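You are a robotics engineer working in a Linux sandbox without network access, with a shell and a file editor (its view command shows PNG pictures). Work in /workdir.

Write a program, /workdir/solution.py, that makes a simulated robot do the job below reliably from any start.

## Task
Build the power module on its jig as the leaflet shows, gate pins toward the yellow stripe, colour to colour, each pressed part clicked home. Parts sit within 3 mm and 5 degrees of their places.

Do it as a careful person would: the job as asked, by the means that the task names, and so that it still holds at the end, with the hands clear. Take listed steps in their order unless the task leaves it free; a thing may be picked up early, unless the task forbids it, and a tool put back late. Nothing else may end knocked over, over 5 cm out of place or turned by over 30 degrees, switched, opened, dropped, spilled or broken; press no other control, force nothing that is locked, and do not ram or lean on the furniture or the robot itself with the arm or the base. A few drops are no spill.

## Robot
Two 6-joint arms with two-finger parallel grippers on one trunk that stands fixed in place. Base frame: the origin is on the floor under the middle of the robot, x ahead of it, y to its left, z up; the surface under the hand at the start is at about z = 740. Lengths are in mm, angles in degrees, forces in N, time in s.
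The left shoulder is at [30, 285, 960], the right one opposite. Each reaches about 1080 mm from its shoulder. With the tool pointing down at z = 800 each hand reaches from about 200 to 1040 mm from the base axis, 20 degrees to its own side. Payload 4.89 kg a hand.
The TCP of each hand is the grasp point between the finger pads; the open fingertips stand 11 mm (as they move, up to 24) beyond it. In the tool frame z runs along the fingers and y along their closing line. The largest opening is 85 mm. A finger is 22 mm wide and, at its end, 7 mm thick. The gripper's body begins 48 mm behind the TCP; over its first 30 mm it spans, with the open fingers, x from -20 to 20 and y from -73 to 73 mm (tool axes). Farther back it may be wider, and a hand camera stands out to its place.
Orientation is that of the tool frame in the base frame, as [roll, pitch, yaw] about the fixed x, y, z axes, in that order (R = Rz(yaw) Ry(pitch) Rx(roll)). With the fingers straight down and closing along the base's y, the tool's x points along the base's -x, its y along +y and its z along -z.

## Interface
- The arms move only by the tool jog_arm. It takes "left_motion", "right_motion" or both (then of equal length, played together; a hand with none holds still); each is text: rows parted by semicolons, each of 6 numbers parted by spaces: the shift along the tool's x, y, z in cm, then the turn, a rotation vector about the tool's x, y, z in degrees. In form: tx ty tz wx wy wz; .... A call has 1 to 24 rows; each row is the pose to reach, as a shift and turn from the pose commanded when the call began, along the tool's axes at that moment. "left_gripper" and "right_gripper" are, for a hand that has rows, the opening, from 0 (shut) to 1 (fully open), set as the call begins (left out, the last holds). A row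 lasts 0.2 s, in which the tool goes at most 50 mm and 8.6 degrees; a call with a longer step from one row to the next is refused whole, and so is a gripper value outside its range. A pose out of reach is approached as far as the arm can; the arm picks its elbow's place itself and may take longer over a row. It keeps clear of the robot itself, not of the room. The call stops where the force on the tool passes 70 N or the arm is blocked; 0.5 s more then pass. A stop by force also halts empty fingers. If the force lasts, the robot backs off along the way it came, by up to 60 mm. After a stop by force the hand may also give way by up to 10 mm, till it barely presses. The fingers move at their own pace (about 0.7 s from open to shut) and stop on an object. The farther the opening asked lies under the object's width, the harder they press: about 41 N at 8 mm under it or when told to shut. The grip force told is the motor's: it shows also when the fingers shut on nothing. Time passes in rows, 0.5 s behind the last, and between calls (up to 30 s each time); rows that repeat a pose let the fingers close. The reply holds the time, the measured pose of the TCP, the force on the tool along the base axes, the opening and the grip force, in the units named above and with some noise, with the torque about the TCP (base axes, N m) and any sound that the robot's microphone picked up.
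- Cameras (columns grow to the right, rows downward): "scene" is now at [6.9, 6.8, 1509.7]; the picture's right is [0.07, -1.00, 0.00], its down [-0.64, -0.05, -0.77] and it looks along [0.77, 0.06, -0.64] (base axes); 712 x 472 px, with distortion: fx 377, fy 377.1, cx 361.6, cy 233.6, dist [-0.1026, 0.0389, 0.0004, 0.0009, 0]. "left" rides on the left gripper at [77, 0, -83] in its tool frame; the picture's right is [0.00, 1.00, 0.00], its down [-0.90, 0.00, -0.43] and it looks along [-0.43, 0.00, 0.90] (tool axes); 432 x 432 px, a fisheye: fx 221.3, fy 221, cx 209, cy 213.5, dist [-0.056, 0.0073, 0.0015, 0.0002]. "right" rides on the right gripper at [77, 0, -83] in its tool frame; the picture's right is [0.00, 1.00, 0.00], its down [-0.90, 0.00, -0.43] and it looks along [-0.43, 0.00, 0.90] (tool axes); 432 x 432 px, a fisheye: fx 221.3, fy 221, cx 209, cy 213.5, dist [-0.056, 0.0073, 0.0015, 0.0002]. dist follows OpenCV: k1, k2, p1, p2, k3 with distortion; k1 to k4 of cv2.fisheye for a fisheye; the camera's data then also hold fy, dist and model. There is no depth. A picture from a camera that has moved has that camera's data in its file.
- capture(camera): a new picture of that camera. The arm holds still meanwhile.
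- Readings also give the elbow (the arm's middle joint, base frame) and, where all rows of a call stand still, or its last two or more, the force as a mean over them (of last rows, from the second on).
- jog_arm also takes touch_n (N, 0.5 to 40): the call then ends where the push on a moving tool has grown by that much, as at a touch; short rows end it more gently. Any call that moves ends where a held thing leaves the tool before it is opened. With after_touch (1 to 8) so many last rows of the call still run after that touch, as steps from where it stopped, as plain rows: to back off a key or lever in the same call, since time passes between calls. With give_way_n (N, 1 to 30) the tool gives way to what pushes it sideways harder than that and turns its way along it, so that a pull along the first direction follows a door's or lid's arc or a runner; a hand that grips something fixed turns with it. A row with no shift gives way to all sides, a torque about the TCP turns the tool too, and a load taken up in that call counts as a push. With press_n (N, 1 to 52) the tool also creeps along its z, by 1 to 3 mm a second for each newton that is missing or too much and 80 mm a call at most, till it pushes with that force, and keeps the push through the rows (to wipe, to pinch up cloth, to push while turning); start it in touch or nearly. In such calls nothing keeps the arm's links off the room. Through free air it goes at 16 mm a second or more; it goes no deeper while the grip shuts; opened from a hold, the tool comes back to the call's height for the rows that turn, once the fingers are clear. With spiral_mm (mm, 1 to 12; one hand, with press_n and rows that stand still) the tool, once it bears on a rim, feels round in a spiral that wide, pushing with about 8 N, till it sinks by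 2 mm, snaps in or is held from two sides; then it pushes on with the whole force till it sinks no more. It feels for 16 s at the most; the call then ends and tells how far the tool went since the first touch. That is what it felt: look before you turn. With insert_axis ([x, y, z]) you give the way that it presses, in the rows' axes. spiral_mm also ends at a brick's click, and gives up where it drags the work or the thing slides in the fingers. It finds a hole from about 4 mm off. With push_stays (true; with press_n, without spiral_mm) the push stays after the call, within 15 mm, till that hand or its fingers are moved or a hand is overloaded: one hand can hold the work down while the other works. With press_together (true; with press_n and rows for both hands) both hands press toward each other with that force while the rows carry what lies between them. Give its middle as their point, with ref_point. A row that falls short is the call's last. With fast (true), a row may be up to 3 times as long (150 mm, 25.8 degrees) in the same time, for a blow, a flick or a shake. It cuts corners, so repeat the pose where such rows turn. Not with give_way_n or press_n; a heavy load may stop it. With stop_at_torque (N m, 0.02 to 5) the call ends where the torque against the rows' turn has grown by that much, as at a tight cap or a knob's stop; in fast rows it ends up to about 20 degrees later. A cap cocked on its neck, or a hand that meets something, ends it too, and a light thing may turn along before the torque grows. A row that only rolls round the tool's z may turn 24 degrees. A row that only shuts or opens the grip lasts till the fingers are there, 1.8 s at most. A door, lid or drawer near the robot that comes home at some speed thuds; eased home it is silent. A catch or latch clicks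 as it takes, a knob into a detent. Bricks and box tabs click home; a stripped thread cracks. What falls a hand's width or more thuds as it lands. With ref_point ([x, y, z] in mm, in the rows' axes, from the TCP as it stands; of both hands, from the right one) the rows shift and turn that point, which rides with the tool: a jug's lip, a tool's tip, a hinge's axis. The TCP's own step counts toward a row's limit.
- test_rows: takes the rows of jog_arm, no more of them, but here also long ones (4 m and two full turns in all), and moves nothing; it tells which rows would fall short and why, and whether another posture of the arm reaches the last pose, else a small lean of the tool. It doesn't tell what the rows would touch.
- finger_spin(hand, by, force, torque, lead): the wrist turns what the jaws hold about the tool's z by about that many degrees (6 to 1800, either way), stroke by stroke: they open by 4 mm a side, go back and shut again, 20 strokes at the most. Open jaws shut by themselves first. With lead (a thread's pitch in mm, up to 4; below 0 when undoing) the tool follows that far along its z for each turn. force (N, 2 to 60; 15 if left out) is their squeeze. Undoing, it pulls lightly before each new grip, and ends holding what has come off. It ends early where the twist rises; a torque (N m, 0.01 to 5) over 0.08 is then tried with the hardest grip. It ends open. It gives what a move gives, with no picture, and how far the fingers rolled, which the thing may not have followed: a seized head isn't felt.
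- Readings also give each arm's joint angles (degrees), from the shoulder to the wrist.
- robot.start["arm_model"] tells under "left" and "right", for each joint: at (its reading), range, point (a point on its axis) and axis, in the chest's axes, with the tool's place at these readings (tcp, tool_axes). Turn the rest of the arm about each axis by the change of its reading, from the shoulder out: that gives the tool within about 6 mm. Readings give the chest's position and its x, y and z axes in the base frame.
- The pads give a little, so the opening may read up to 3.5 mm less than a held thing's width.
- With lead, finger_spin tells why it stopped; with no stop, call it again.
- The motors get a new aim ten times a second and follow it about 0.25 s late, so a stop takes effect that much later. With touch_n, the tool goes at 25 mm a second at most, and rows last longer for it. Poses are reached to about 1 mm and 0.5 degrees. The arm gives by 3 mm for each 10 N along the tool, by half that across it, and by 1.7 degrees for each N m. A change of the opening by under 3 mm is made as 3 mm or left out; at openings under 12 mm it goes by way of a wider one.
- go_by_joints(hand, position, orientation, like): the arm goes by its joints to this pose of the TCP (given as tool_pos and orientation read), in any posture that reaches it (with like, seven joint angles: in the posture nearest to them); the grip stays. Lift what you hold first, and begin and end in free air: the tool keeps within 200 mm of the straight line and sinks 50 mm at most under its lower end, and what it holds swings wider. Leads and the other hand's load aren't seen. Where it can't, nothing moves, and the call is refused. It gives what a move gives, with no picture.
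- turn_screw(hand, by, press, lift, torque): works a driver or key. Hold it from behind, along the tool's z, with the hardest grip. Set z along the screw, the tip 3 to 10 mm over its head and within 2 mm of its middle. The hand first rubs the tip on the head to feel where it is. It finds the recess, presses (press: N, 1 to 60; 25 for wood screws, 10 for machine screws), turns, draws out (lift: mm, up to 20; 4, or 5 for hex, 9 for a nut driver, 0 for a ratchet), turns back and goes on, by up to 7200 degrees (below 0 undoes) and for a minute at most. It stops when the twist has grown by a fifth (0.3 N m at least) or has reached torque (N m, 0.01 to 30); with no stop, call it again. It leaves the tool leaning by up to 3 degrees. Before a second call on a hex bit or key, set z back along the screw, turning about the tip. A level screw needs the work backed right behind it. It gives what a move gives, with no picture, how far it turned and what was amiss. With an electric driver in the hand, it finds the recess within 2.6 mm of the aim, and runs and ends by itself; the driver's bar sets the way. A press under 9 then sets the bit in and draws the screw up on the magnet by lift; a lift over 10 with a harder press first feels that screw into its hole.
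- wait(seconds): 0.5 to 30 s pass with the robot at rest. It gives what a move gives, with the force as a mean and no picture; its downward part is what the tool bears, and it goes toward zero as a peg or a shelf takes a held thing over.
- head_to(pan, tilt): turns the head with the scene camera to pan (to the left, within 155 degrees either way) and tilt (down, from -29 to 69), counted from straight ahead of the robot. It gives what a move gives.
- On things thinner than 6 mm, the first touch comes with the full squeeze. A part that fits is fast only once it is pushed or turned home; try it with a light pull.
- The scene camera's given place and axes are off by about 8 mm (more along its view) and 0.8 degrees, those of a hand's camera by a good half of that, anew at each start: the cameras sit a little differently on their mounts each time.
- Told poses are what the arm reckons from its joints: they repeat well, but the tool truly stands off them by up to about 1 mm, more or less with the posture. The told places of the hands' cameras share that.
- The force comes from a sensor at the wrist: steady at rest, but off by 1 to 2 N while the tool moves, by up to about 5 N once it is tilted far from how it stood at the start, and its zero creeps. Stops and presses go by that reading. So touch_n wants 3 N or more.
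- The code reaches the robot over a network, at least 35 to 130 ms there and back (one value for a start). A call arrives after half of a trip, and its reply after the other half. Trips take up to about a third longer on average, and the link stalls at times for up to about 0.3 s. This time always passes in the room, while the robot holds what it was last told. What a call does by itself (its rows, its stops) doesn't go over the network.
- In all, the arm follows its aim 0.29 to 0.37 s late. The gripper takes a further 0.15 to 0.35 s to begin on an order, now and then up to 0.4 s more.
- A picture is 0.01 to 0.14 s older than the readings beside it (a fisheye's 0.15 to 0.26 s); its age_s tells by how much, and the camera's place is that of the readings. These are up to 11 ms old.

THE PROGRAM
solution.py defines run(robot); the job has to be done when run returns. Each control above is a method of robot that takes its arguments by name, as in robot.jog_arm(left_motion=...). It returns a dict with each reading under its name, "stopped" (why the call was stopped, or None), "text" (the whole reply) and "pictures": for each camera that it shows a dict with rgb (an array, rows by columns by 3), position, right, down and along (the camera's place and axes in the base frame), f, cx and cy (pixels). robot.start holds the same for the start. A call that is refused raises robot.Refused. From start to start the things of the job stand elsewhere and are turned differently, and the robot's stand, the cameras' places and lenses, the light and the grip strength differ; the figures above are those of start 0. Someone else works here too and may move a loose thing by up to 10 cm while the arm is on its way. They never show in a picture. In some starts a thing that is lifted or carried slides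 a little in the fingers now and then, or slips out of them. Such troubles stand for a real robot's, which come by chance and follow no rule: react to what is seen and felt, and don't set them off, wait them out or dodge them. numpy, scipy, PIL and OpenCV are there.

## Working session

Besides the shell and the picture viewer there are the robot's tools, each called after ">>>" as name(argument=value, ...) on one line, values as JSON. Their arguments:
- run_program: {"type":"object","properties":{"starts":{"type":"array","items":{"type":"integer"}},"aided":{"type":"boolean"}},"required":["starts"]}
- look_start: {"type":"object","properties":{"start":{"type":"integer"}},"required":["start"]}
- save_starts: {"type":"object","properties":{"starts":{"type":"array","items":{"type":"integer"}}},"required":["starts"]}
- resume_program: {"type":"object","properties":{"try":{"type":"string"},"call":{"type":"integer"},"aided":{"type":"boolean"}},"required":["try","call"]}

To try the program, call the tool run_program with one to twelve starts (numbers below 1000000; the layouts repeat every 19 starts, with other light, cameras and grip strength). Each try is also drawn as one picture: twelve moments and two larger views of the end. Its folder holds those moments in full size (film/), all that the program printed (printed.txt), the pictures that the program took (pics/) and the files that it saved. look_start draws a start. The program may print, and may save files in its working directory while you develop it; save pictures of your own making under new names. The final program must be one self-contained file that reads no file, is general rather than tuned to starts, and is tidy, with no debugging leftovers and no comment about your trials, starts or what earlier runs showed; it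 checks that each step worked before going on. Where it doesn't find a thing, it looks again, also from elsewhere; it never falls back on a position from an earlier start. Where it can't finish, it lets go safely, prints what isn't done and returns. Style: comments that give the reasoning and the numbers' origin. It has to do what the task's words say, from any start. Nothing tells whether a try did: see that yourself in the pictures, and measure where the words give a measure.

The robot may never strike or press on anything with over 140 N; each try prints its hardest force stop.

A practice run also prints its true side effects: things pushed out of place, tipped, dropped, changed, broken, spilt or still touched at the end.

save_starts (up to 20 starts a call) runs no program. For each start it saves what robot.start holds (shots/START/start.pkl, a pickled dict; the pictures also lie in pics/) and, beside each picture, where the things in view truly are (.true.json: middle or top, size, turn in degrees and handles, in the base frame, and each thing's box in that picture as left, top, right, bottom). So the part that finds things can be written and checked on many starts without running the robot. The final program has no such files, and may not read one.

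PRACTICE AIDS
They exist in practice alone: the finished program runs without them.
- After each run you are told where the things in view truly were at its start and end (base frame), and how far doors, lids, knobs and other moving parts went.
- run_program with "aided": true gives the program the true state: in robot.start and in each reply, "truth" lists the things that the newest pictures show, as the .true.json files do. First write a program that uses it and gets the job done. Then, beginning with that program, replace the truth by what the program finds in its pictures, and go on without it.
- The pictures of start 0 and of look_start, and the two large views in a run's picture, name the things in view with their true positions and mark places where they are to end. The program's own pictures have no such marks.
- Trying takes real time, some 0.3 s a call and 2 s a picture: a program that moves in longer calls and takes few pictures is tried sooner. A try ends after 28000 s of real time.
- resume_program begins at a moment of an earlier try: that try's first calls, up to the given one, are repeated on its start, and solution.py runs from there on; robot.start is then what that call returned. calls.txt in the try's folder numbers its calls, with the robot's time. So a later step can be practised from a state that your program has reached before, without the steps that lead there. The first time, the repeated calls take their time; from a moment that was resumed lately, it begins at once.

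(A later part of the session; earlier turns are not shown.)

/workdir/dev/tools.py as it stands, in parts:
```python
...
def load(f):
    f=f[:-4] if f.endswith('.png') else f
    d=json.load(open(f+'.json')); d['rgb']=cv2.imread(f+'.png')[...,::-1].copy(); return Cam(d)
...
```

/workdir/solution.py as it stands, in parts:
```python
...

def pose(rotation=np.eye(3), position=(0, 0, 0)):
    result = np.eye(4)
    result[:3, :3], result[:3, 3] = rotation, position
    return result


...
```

>>> run_program(starts=[140,141,143,144,145,146,147,148,149,156])

```text
start 140: the program ran to its end; ended at 1368 s after 707 calls; force stops 0; side effects: none; picture: runs/061_start140/film.png
truly, at the start (base frame, mm): module baseplate middle [943.0, 335.0, 754.0], turned -92.0 degrees; case frame middle [780.0, 362.0, 749.0], turned 81.0 degrees; die substrate middle [647.0, 469.0, 758.0], turned -175.0 degrees; die substrate middle [941.0, 180.0, 758.0], turned -65.0 degrees; die substrate middle [915.0, 75.0, 758.0], turned -5.0 degrees; corner bushing middle [752.0, 185.0, 747.0], turned 68.0 degrees; corner bushing middle [699.0, -18.0, 747.0], turned 111.0 degrees; corner bushing middle [675.0, -229.0, 747.0], turned 35.0 degrees; gate pin header middle [856.0, -277.0, 743.0], turned 56.0 degrees; gate pin header middle [703.0, 103.0, 743.0], turned 129.0 degrees; gate pin header middle [851.0, -122.0, 743.0], turned -73.0 degrees; red supply terminal middle [694.0, -100.0, 759.0], turned -117.0 degrees; blue supply terminal middle [851.0, -199.0, 759.0], turned -126.0 degrees; module lid middle [957.0, -199.0, 755.0], turned -121.0 degrees; orange lug cover middle [894.0, -64.0, 745.0], turned -25.0 degrees; green lug cover middle [629.0,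 -352.0, 745.0], turned 113.0 degrees
truly, at the end (base frame, mm): case frame middle [820.0, 50.0, 770.0], turned -90.0 degrees; corner bushing middle [836.0, -38.0, 772.0], turned 90.0 degrees; corner bushing middle [836.0, 138.0, 772.0], turned 154.0 degrees; corner bushing middle [804.0, 138.0, 772.0], turned 115.0 degrees; corner bushing middle [804.0, -38.0, 772.0], turned -155.0 degrees; gate pin header middle [797.0, 8.0, 782.0], turned -90.0 degrees; gate pin header middle [797.0, 92.0, 782.0], turned -90.0 degrees; gate pin header middle [797.0, 50.0, 782.0], turned -90.0 degrees; red supply terminal middle [825.0, 118.0, 788.0], turned 90.0 degrees; blue supply terminal middle [824.0, -18.0, 788.0], turned 90.0 degrees; module lid middle [826.0, 50.0, 782.0], turned -90.0 degrees; orange lug cover middle [834.0, 92.0, 795.0], turned 90.0 degrees; green lug cover middle [834.0, 50.0, 795.0], turned 90.0 degrees; yellow lug cover middle [834.0, 8.0, 795.0], turned -90.0 degrees; shorting bar middle [797.0, 50.0, 794.0], turned 90.0 degrees
the lid slipped out of the fingers
the green cover slipped out of the fingers
The module is built.

start 141: the program ran to its end; ended at 1424 s after 713 calls; force stops 0; side effects: none; picture: runs/061_start141/film.png
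truly, at the start (base frame, mm): module baseplate middle [915.0, 438.0, 754.0], turned -91.0 degrees; case frame middle [824.0, 410.0, 749.0], turned -93.0 degrees; die substrate middle [716.0, 568.0, 758.0], turned 134.0 degrees; die substrate middle [740.0, 488.0, 758.0], turned -48.0 degrees; die substrate middle [787.0, 219.0, 758.0], turned -7.0 degrees; corner bushing middle [715.0, 264.0, 747.0], turned 164.0 degrees; corner bushing middle [732.0, 138.0, 747.0], turned 166.0 degrees; corner bushing middle [879.0, -49.0, 747.0], turned 142.0 degrees; gate pin header middle [779.0, -110.0, 743.0], turned 92.0 degrees; gate pin header middle [759.0, 15.0, 743.0], turned -60.0 degrees; gate pin header middle [832.0, -142.0, 743.0], turned 61.0 degrees; red supply terminal middle [823.0, -93.0, 759.0], turned -82.0 degrees; blue supply terminal middle [772.0, -162.0, 759.0], turned -65.0 degrees; module lid middle [907.0, -202.0, 755.0], turned -87.0 degrees; orange lug cover middle [726.0, -157.0, 745.0], turned 49.0 degrees; green lug cover middle [846.0, -247.0, 745.0], turned 159.0 degrees
truly, at the end (base frame, mm): case frame middle [871.0, 99.0, 770.0], turned -90.0 degrees; corner bushing middle [855.0, 11.0, 772.0], turned 35.0 degrees; corner bushing middle [887.0, 187.0, 772.0], turned -21.0 degrees; corner bushing middle [887.0, 11.0, 772.0], turned 145.0 degrees; corner bushing middle [855.0, 187.0, 772.0], turned 36.0 degrees; gate pin header middle [848.0, 57.0, 782.0], turned -90.0 degrees; gate pin header middle [848.0, 141.0, 782.0], turned -90.0 degrees; gate pin header middle [848.0, 99.0, 782.0], turned -90.0 degrees; red supply terminal middle [875.0, 167.0, 788.0], turned -91.0 degrees; blue supply terminal middle [875.0, 31.0, 788.0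], turned -90.0 degrees; module lid middle [877.0, 99.0, 782.0], turned -90.0 degrees; orange lug cover middle [885.0, 141.0, 795.0], turned -90.0 degrees; green lug cover middle [885.0, 99.0, 795.0], turned -90.0 degrees; yellow lug cover middle [885.0, 57.0, 795.0], turned -90.0 degrees; shorting bar middle [848.0, 99.0, 794.0], turned -90.0 degrees
the fingers did not get hold of the bushing as they should
The module is built.

start 143: the program ran to its end; ended at 1609 s after 765 calls; force stops 0; side effects: none; picture: runs/061_start143/film.png
truly, at the start (base frame, mm): module baseplate middle [957.0, 349.0, 754.0], turned -97.0 degrees; case frame middle [858.0, 353.0, 749.0], turned -84.0 degrees; die substrate middle [687.0, 439.0, 758.0], turned 47.0 degrees; die substrate middle [698.0, 368.0, 758.0], turned -115.0 degrees; die substrate middle [740.0, 254.0, 758.0], turned 2.0 degrees; corner bushing middle [676.0, 256.0, 747.0], turned 178.0 degrees; corner bushing middle [751.0, 102.0, 747.0], turned 49.0 degrees; corner bushing middle [798.0, 105.0, 747.0], turned 36.0 degrees; corner bushing middle [831.0, -290.0, 747.0], turned 33.0 degrees; gate pin header middle [961.0, 102.0, 743.0], turned -75.0 degrees; gate pin header middle [948.0, -419.0, 743.0], turned 169.0 degrees; gate pin header middle [786.0, 9.0, 743.0], turned 62.0 degrees; red supply terminal middle [940.0, -95.0, 759.0], turned -78.0 degrees; blue supply terminal middle [879.0, -162.0, 759.0], turned -112.0 degrees; module lid middle [1007.0, -254.0, 755.0], turned -101.0 degrees; orange lug cover middle [936.0, -166.0, 745.0], turned -20.0 degrees
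truly, at the end (base frame, mm): case frame middle [871.0, 50.0, 770.0], turned -90.0 degrees; corner bushing middle [887.0, 138.0, 772.0], turned -36.0 degrees; corner bushing middle [855.0, 138.0, 772.0], turned 37.0 degrees; corner bushing middle [887.0, -38.0, 772.0], turned -36.0 degrees; corner bushing middle [855.0, -38.0, 772.0], turned -156.0 degrees; gate pin header middle [848.0, 92.0, 782.0], turned -90.0 degrees; gate pin header middle [848.0, 8.0, 782.0], turned -90.0 degrees; gate pin header middle [848.0, 50.0, 782.0], turned -90.0 degrees; red supply terminal middle [875.0, 118.0, 788.0], turned 89.0 degrees; blue supply terminal middle [875.0, -18.0, 788.0], turned 90.0 degrees; module lid middle [877.0, 50.0, 782.0], turned -90.0 degrees; orange lug cover middle [885.0, 92.0, 795.0], turned -90.0 degrees; green lug cover middle [885.0, 50.0, 795.0], turned -90.0 degrees; yellow lug cover middle [885.0, 8.0, 795.0], turned -90.0 degrees; shorting bar middle [848.0, 50.0, 794.0], turned 90.0 degrees
the bushing slipped out of the fingers
the substrate slipped out of the fingers
The module is built.

start 144: the program ran to its end; ended at 1235 s after 660 calls; force stops 0; side effects: none; picture: runs/061_start144/film.png
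truly, at the start (base frame, mm): module baseplate middle [902.0, 272.0, 754.0], turned -106.0 degrees; case frame middle [785.0, 228.0, 749.0], turned -89.0 degrees; die substrate middle [682.0, 82.0, 758.0], turned 39.0 degrees; die substrate middle [686.0, 251.0, 758.0], turned 142.0 degrees; die substrate middle [879.0, 456.0, 758.0], turned 78.0 degrees; corner bushing middle [737.0, -59.0, 747.0], turned 153.0 degrees; corner bushing middle [928.0, -129.0, 747.0], turned 171.0 degrees; corner bushing middle [744.0, -10.0, 747.0], turned -47.0 degrees; corner bushing middle [840.0, -302.0, 747.0], turned -95.0 degrees; gate pin header middle [817.0, -233.0, 743.0], turned -143.0 degrees; gate pin header middle [682.0, -403.0, 743.0], turned -22.0 degrees; gate pin header middle [769.0, -247.0, 743.0], turned -39.0 degrees; red supply terminal middle [736.0, -120.0, 759.0], turned -90.0 degrees; blue supply terminal middle [762.0, -184.0, 759.0], turned -89.0 degrees; module lid middle [907.0, -295.0, 755.0], turned -107.0 degrees; orange lug cover middle [990.0, -249.0, 745.0], turned 2.0 degrees
truly, at the end (base frame, mm): case frame middle [821.0, 0.0, 770.0], turned -90.0 degrees; corner bushing middle [837.0, -88.0, 772.0], turned 146.0 degrees; corner bushing middle [805.0, 88.0, 772.0], turned 39.0 degrees; corner bushing middle [837.0, 88.0, 772.0], turned 115.0 degrees; corner bushing middle [805.0, -88.0, 772.0], turned 175.0 degrees; gate pin header middle [798.0, -42.0, 782.0], turned -90.0 degrees; gate pin header middle [798.0, 0.0, 782.0], turned -90.0 degrees; gate pin header middle [798.0, 42.0, 782.0], turned -90.0 degrees; red supply terminal middle [825.0, 68.0, 788.0], turned -90.0 degrees; blue supply terminal middle [825.0, -68.0, 788.0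], turned 90.0 degrees; module lid middle [827.0, 0.0, 782.0], turned -90.0 degrees; orange lug cover middle [835.0, 42.0, 795.0], turned 90.0 degrees; green lug cover middle [835.0, 0.0, 795.0], turned -91.0 degrees; yellow lug cover middle [835.0, -42.0, 795.0], turned -90.0 degrees; shorting bar middle [798.0, 0.0, 794.0], turned 90.0 degrees
The module is built.

start 145: the program ran to its end; ended at 1360 s after 708 calls; force stops 0; side effects: none; picture: runs/061_start145/film.png
truly, at the start (base frame, mm): module baseplate middle [971.0, 392.0, 754.0], turned -103.0 degrees; case frame middle [842.0, 416.0, 749.0], turned -90.0 degrees; die substrate middle [751.0, 403.0, 758.0], turned 114.0 degrees; die substrate middle [915.0, 562.0, 758.0], turned 136.0 degrees; die substrate middle [776.0, 248.0, 758.0], turned -127.0 degrees; corner bushing middle [729.0, 326.0, 747.0], turned 130.0 degrees; corner bushing middle [682.0, 472.0, 747.0], turned -101.0 degrees; corner bushing middle [704.0, -140.0, 747.0], turned -173.0 degrees; gate pin header middle [839.0, -188.0, 743.0], turned -6.0 degrees; gate pin header middle [665.0, -30.0, 743.0], turned 102.0 degrees; gate pin header middle [722.0, -238.0, 743.0], turned 138.0 degrees; red supply terminal middle [880.0, -62.0, 759.0], turned -71.0 degrees; blue supply terminal middle [792.0, -61.0, 759.0], turned -84.0 degrees; module lid middle [982.0, -152.0, 755.0], turned -76.0 degrees; orange lug cover middle [849.0, -262.0, 745.0], turned 62.0 degrees; green lug cover middle [803.0, -97.0, 745.0], turned 97.0 degrees
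truly, at the end (base frame, mm): case frame middle [870.0, 149.0, 770.0], turned -90.0 degrees; corner bushing middle [854.0, 237.0, 772.0], turned -24.0 degrees; corner bushing middle [886.0, 61.0, 772.0], turned 121.0 degrees; corner bushing middle [854.0, 61.0, 772.0], turned 59.0 degrees; corner bushing middle [886.0, 237.0, 772.0], turned 25.0 degrees; gate pin header middle [847.0, 107.0, 782.0], turned -90.0 degrees; gate pin header middle [847.0, 149.0, 782.0], turned -90.0 degrees; gate pin header middle [847.0, 191.0, 782.0], turned -90.0 degrees; red supply terminal middle [874.0, 217.0, 788.0], turned 90.0 degrees; blue supply terminal middle [874.0, 81.0, 788.0], turned 90.0 degrees; module lid middle [876.0, 149.0, 782.0], turned -90.0 degrees; orange lug cover middle [884.0, 191.0, 795.0], turned 90.0 degrees; green lug cover middle [884.0, 149.0, 795.0], turned -90.0 degrees; yellow lug cover middle [884.0, 107.0, 795.0], turned 90.0 degrees; shorting bar middle [847.0, 149.0, 794.0], turned 90.0 degrees
The module is built.

start 146: the program ran to its end; ended at 1361 s after 715 calls; force stops 0; side effects: none; picture: runs/061_start146/film.png
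truly, at the start (base frame, mm): module baseplate middle [918.0, 299.0, 754.0], turned -99.0 degrees; case frame middle [818.0, 365.0, 749.0], turned -94.0 degrees; die substrate middle [733.0, 125.0, 758.0], turned -85.0 degrees; die substrate middle [715.0, 202.0, 758.0], turned -105.0 degrees; die substrate middle [695.0, 365.0, 758.0], turned 167.0 degrees; corner bushing middle [729.0, 46.0, 747.0], turned 62.0 degrees; corner bushing middle [909.0, -143.0, 747.0], turned 45.0 degrees; corner bushing middle [887.0, 93.0, 747.0], turned -92.0 degrees; gate pin header middle [977.0, -88.0, 743.0], turned 35.0 degrees; gate pin header middle [782.0, -92.0, 743.0], turned -49.0 degrees; gate pin header middle [861.0, -102.0, 743.0], turned 33.0 degrees; red supply terminal middle [710.0, -168.0, 759.0], turned -54.0 degrees; blue supply terminal middle [750.0, -160.0, 759.0], turned -64.0 degrees; module lid middle [867.0, -232.0, 755.0], turned -50.0 degrees; orange lug cover middle [659.0, -1.0, 745.0], turned 107.0 degrees; green lug cover middle [963.0, -2.0, 745.0], turned 57.0 degrees
truly, at the end (base frame, mm): case frame middle [820.0, 51.0, 770.0], turned -90.0 degrees; corner bushing middle [836.0, 138.0, 772.0], turned 176.0 degrees; corner bushing middle [804.0, -37.0, 772.0], turned 35.0 degrees; corner bushing middle [836.0, -38.0, 772.0], turned 55.0 degrees; corner bushing middle [804.0, 139.0, 772.0], turned 87.0 degrees; gate pin header middle [797.0, 93.0, 782.0], turned -90.0 degrees; gate pin header middle [797.0, 51.0, 782.0], turned -90.0 degrees; gate pin header middle [797.0, 9.0, 782.0], turned -90.0 degrees; red supply terminal middle [825.0, 119.0, 788.0], turned 90.0 degrees; blue supply terminal middle [824.0, -17.0, 788.0], turned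 90.0 degrees; module lid middle [826.0, 51.0, 782.0], turned -90.0 degrees; orange lug cover middle [834.0, 93.0, 795.0], turned -89.0 degrees; green lug cover middle [834.0, 51.0, 795.0], turned 91.0 degrees; yellow lug cover middle [835.0, 9.0, 795.0], turned -90.0 degrees; shorting bar middle [797.0, 51.0, 794.0], turned -90.0 degrees
The module is built.

start 147: the program ran to its end; ended at 1257 s after 660 calls; force stops 0; side effects: none; picture: runs/061_start147/film.png
truly, at the start (base frame, mm): module baseplate middle [917.0, 386.0, 754.0], turned -76.0 degrees; case frame middle [794.0, 334.0, 749.0], turned -88.0 degrees; die substrate middle [697.0, 235.0, 758.0], turned 86.0 degrees; die substrate middle [692.0, 312.0, 758.0], turned 32.0 degrees; die substrate middle [727.0, -17.0, 758.0], turned 123.0 degrees; corner bushing middle [653.0, 183.0, 747.0], turned -162.0 degrees; corner bushing middle [739.0, 145.0, 747.0], turned 61.0 degrees; corner bushing middle [665.0, 94.0, 747.0], turned -111.0 degrees; gate pin header middle [766.0, -448.0, 743.0], turned 109.0 degrees; gate pin header middle [835.0, -358.0, 743.0], turned 59.0 degrees; gate pin header middle [863.0, -213.0, 743.0], turned -87.0 degrees; red supply terminal middle [751.0, -166.0, 759.0], turned -126.0 degrees; blue supply terminal middle [867.0, -248.0, 759.0], turned -120.0 degrees; module lid middle [939.0, -233.0, 755.0], turned -89.0 degrees; orange lug cover middle [961.0, -140.0, 745.0], turned 79.0 degrees; green lug cover middle [915.0, -356.0, 745.0], turned -22.0 degrees
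truly, at the end (base frame, mm): case frame middle [821.0, 50.0, 770.0], turned -90.0 degrees; corner bushing middle [805.0, 138.0, 772.0], turned 37.0 degrees; corner bushing middle [805.0, -38.0, 772.0], turned -35.0 degrees; corner bushing middle [837.0, -38.0, 772.0], turned 91.0 degrees; corner bushing middle [837.0, 138.0, 772.0], turned -21.0 degrees; gate pin header middle [798.0, 92.0, 782.0], turned 90.0 degrees; gate pin header middle [798.0, 8.0, 782.0], turned -90.0 degrees; gate pin header middle [798.0, 50.0, 782.0], turned -90.0 degrees; red supply terminal middle [825.0, 118.0, 788.0], turned 90.0 degrees; blue supply terminal middle [825.0, -18.0, 788.0], turned 90.0 degrees; module lid middle [827.0, 50.0, 782.0], turned -90.0 degrees; orange lug cover middle [835.0, 92.0, 795.0], turned -90.0 degrees; green lug cover middle [835.0, 50.0, 795.0], turned 90.0 degrees; yellow lug cover middle [835.0, 8.0, 795.0], turned -90.0 degrees; shorting bar middle [798.0, 50.0, 794.0], turned -90.0 degrees
The module is built.

start 148: the program ran to its end; ended at 1231 s after 654 calls; force stops 0; side effects: none; picture: runs/061_start148/film.png
truly, at the start (base frame, mm): module baseplate middle [935.0, 269.0, 754.0], turned -90.0 degrees; case frame middle [802.0, 231.0, 749.0], turned 45.0 degrees; die substrate middle [659.0, 190.0, 758.0], turned 78.0 degrees; die substrate middle [895.0, 52.0, 758.0], turned 0.0 degrees; die substrate middle [714.0, 391.0, 758.0], turned -31.0 degrees; corner bushing middle [704.0, 63.0, 747.0], turned 59.0 degrees; corner bushing middle [683.0, -383.0, 747.0], turned -162.0 degrees; gate pin header middle [743.0, -88.0, 743.0], turned -38.0 degrees; gate pin header middle [662.0, -198.0,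 743.0], turned 123.0 degrees; gate pin header middle [633.0, -337.0, 743.0], turned -21.0 degrees; red supply terminal middle [890.0, -133.0, 759.0], turned -117.0 degrees; blue supply terminal middle [665.0, -247.0, 759.0], turned -123.0 degrees; module lid middle [837.0, -348.0, 755.0], turned -111.0 degrees; orange lug cover middle [743.0, -431.0, 745.0], turned 137.0 degrees; green lug cover middle [874.0, -250.0, 745.0], turned -107.0 degrees; yellow lug cover middle [835.0, -187.0, 745.0], turned 114.0 degrees
truly, at the end (base frame, mm): module baseplate middle [820.0, -50.0, 760.0], turned 90.0 degrees; case frame middle [820.0, -51.0, 770.0], turned -90.0 degrees; die substrate middle [825.0, -92.0, 781.0], turned -90.0 degrees; die substrate middle [825.0, -8.0, 781.0], turned -90.0 degrees; die substrate middle [825.0, -50.0, 781.0], turned -90.0 degrees; corner bushing middle [836.0, -139.0, 772.0], turned 150.0 degrees; corner bushing middle [836.0, 37.0, 772.0], turned 60.0 degrees; corner bushing middle [804.0, 37.0, 772.0], turned 24.0 degrees; corner bushing middle [804.0, -139.0, 772.0], turned 90.0 degrees; gate pin header middle [797.0, -9.0, 782.0], turned -90.0 degrees; gate pin header middle [797.0, -93.0, 782.0], turned 90.0 degrees; gate pin header middle [797.0, -51.0, 782.0], turned -90.0 degrees; red supply terminal middle [824.0, 17.0, 788.0], turned 90.0 degrees; blue supply terminal middle [824.0, -119.0, 788.0], turned 90.0 degrees; module lid middle [826.0, -51.0, 782.0], turned -90.0 degrees; orange lug cover middle [834.0, -9.0, 795.0], turned -90.0 degrees
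The module is built.

start 149: the program ran to its end; ended at 1369 s after 735 calls; force stops 0; side effects: none; picture: runs/061_start149/film.png
truly, at the start (base frame, mm): module baseplate middle [922.0, 350.0, 754.0], turned -77.0 degrees; case frame middle [811.0, 402.0, 749.0], turned 90.0 degrees; die substrate middle [657.0, 424.0, 758.0], turned -173.0 degrees; die substrate middle [729.0, 604.0, 758.0], turned 17.0 degrees; die substrate middle [715.0, 325.0, 758.0], turned 36.0 degrees; corner bushing middle [903.0, 67.0, 747.0], turned 14.0 degrees; corner bushing middle [680.0, -27.0, 747.0], turned -118.0 degrees; corner bushing middle [923.0, 185.0, 747.0], turned -103.0 degrees; corner bushing middle [690.0, 266.0, 747.0], turned 79.0 degrees; gate pin header middle [771.0, -195.0, 743.0], turned 155.0 degrees; gate pin header middle [946.0, -4.0, 743.0], turned -77.0 degrees; gate pin header middle [894.0, -255.0, 743.0], turned 69.0 degrees; red supply terminal middle [658.0, 31.0, 759.0], turned -99.0 degrees; blue supply terminal middle [738.0, -60.0, 759.0], turned -74.0 degrees; module lid middle [924.0, -128.0, 755.0], turned -94.0 degrees; orange lug cover middle [925.0, 130.0, 745.0], turned 47.0 degrees
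truly, at the end (base frame, mm): case frame middle [820.0, 150.0, 770.0], turned -90.0 degrees; corner bushing middle [804.0, 62.0, 772.0], turned 35.0 degrees; corner bushing middle [804.0, 238.0, 772.0], turned -21.0 degrees; corner bushing middle [836.0, 62.0, 772.0], turned 124.0 degrees; corner bushing middle [836.0, 238.0, 772.0], turned 144.0 degrees; gate pin header middle [797.0, 150.0, 782.0], turned -90.0 degrees; gate pin header middle [797.0, 192.0, 782.0], turned 90.0 degrees; gate pin header middle [797.0, 108.0, 782.0], turned -90.0 degrees; red supply terminal middle [825.0, 218.0, 788.0], turned 90.0 degrees; blue supply terminal middle [825.0, 82.0, 788.0], turned 89.0 degrees; module lid middle [826.0, 150.0, 782.0], turned -90.0 degrees; orange lug cover middle [835.0, 192.0, 795.0], turned -90.0 degrees; green lug cover middle [835.0, 150.0, 795.0], turned -90.0 degrees; yellow lug cover middle [835.0, 108.0, 795.0], turned -90.0 degrees; shorting bar middle [797.0, 150.0, 794.0], turned -90.0 degrees
the header slipped out of the fingers
the header is no longer where it was
the header is no longer where it was
the header is no longer where it was
the header is no longer where it was
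The module is built.

start 156: the program ran to its end; ended at 1339 s after 703 calls; force stops 0; side effects: none; picture: runs/061_start156/film.png
truly, at the start (base frame, mm): module baseplate middle [903.0, 242.0, 754.0], turned -96.0 degrees; case frame middle [776.0, 243.0, 749.0], turned -64.0 degrees; die substrate middle [654.0, 203.0, 758.0], turned 173.0 degrees; die substrate middle [739.0, 417.0, 758.0], turned 170.0 degrees; die substrate middle [682.0, -105.0, 758.0], turned -44.0 degrees; corner bushing middle [757.0, -134.0, 747.0], turned -12.0 degrees; corner bushing middle [656.0, 80.0, 747.0], turned 61.0 degrees; corner bushing middle [873.0, 119.0, 747.0], turned 84.0 degrees; gate pin header middle [770.0, -261.0, 743.0], turned 85.0 degrees; gate pin header middle [658.0, -470.0, 743.0], turned 27.0 degrees; gate pin header middle [744.0, -92.0, 743.0], turned 168.0 degrees; red supply terminal middle [842.0, -247.0, 759.0], turned -116.0 degrees; blue supply terminal middle [762.0, -301.0, 759.0], turned -76.0 degrees; module lid middle [937.0, -335.0, 755.0], turned -66.0 degrees; orange lug cover middle [931.0, -475.0, 745.0], turned 97.0 degrees; green lug cover middle [918.0, -104.0, 745.0], turned -176.0 degrees
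truly, at the end (base frame, mm): case frame middle [820.0, -50.0, 770.0], turned -90.0 degrees; corner bushing middle [804.0, 38.0, 772.0], turned 35.0 degrees; corner bushing middle [836.0, -138.0, 772.0], turned 66.0 degrees; corner bushing middle [804.0, -138.0, 772.0], turned 145.0 degrees; gate pin header middle [797.0, -92.0, 782.0], turned 90.0 degrees; gate pin header middle [797.0, -8.0, 782.0], turned -90.0 degrees; gate pin header middle [797.0, -50.0, 782.0], turned -90.0 degrees; red supply terminal middle [824.0, 18.0, 788.0], turned 90.0 degrees; blue supply terminal middle [825.0, -118.0, 788.0], turned 90.0 degrees; module lid middle [826.0, -50.0, 782.0], turned -90.0 degrees; orange lug cover middle [834.0, -8.0, 795.0], turned 90.0 degrees; green lug cover middle [834.0, -50.0, 795.0], turned -90.0 degrees; yellow lug cover middle [834.0, -92.0, 795.0], turned -90.0 degrees; shorting bar middle [797.0, -50.0, 794.0], turned 90.0 degrees
the frame does not lie as it seemed to
The module is built.
```

```bash
cd /workdir; cat > /tmp/ends.py <<'E'
import json, glob, numpy as np, cv2
mid={140:(820,50),141:(871,99),143:(871,50),144:(821,0),145:(870,149),146:(820,51),147:(821,50),148:(820,-51),149:(820,150),156:(820,-50)}
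tiles=[]
for s,(x0,y0) in mid.items():
    f=sorted(glob.glob('runs/061_start%d/pics/*.json'%s))[-1]
    c=json.load(open(f)); im=cv2.imread(f[:-4]+'png')
    R=np.array([c['right'],c['down'],c['along']]); p=np.array(c['position'])
    K=np.array([[c['f'],0,c['cx']],[0,c['fy'],c['cy']],[0,0,1]]); D=np.array(c['dist'])
    ys,xs=np.meshgrid(y0-np.arange(-125,125,.42),x0-np.arange(-55,62,.42))
    P=np.stack([xs,ys,0*xs+785],-1).reshape(-1,3)
    u=cv2.fisheye.projectPoints(((P-p)@R.T).reshape(-1,1,3),np.zeros(3),np.zeros(3),K,D)[0].reshape(*xs.shape,2).astype(np.float32)
    t=cv2.remap(im,u[...,0],u[...,1],cv2.INTER_CUBIC); cv2.putText(t,str(s),(5,22),0,.8,(255,255,255),2); tiles.append(t)
cv2.imwrite('/tmp/ends061.png',np.vstack([np.hstack(tiles[i:i+2]) for i in range(0,10,2)]))
E
python3 /tmp/ends.py; md5sum solution.py runs/061_start140/solution.py
```

```text
6fa38b9b86a57e1be5894ca6735afbc2  solution.py
6fa38b9b86a57e1be5894ca6735afbc2  runs/061_start140/solution.py
```

View /tmp/ends061.png

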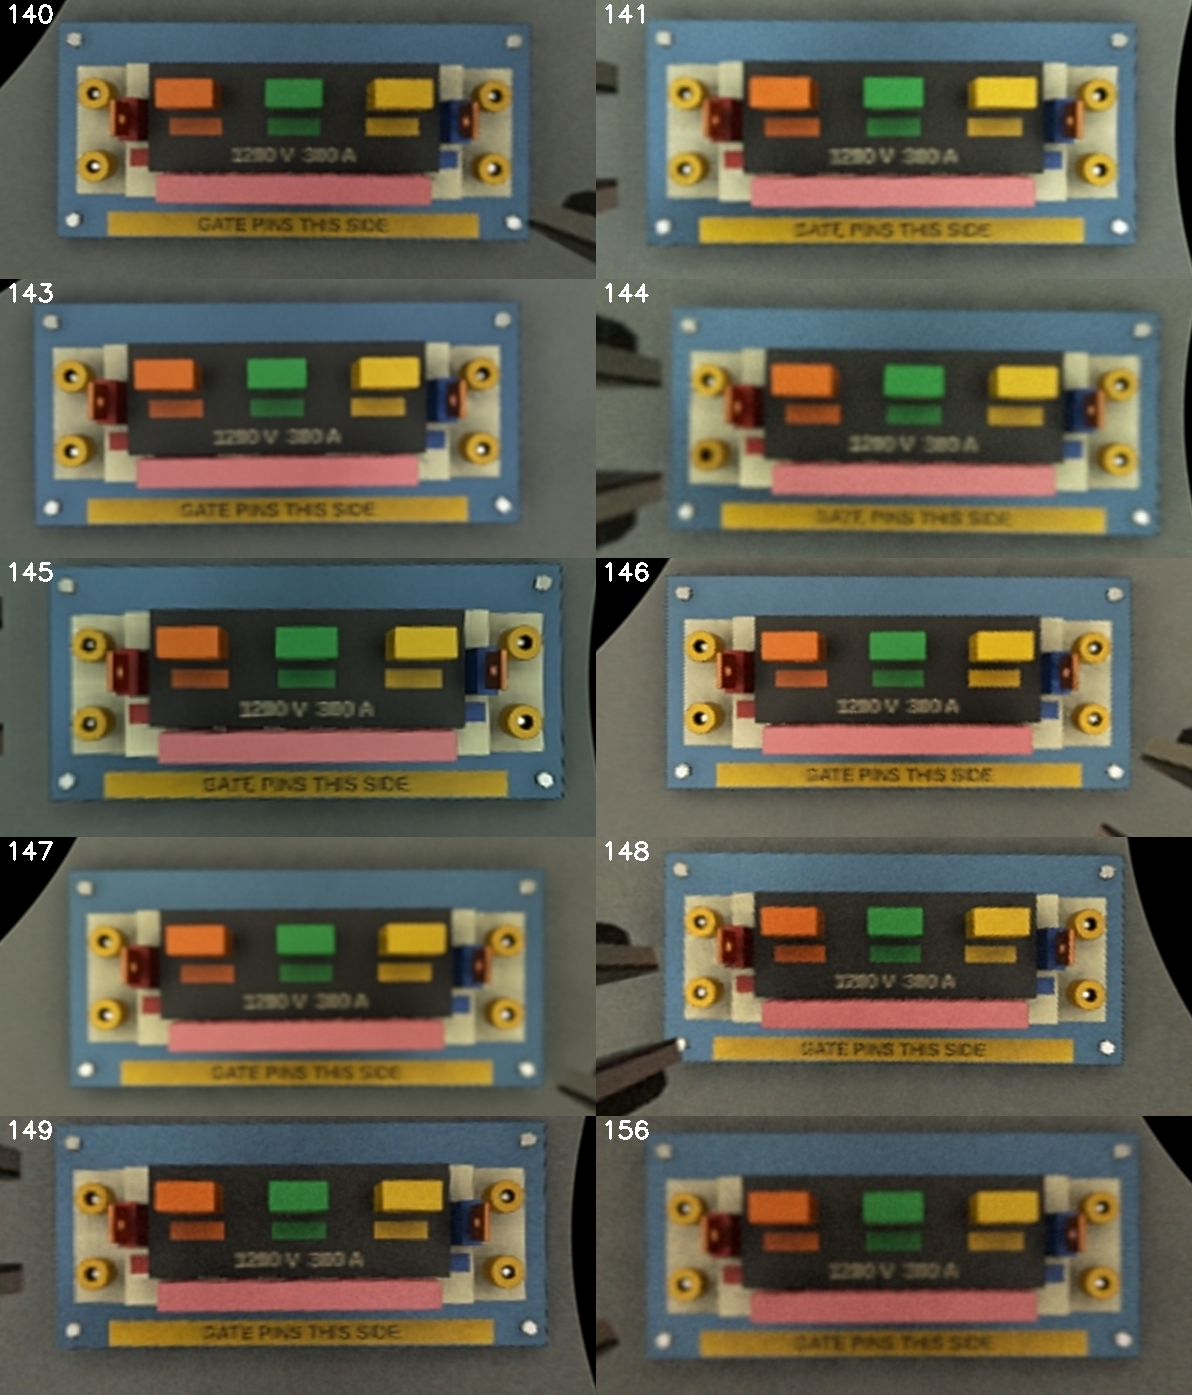

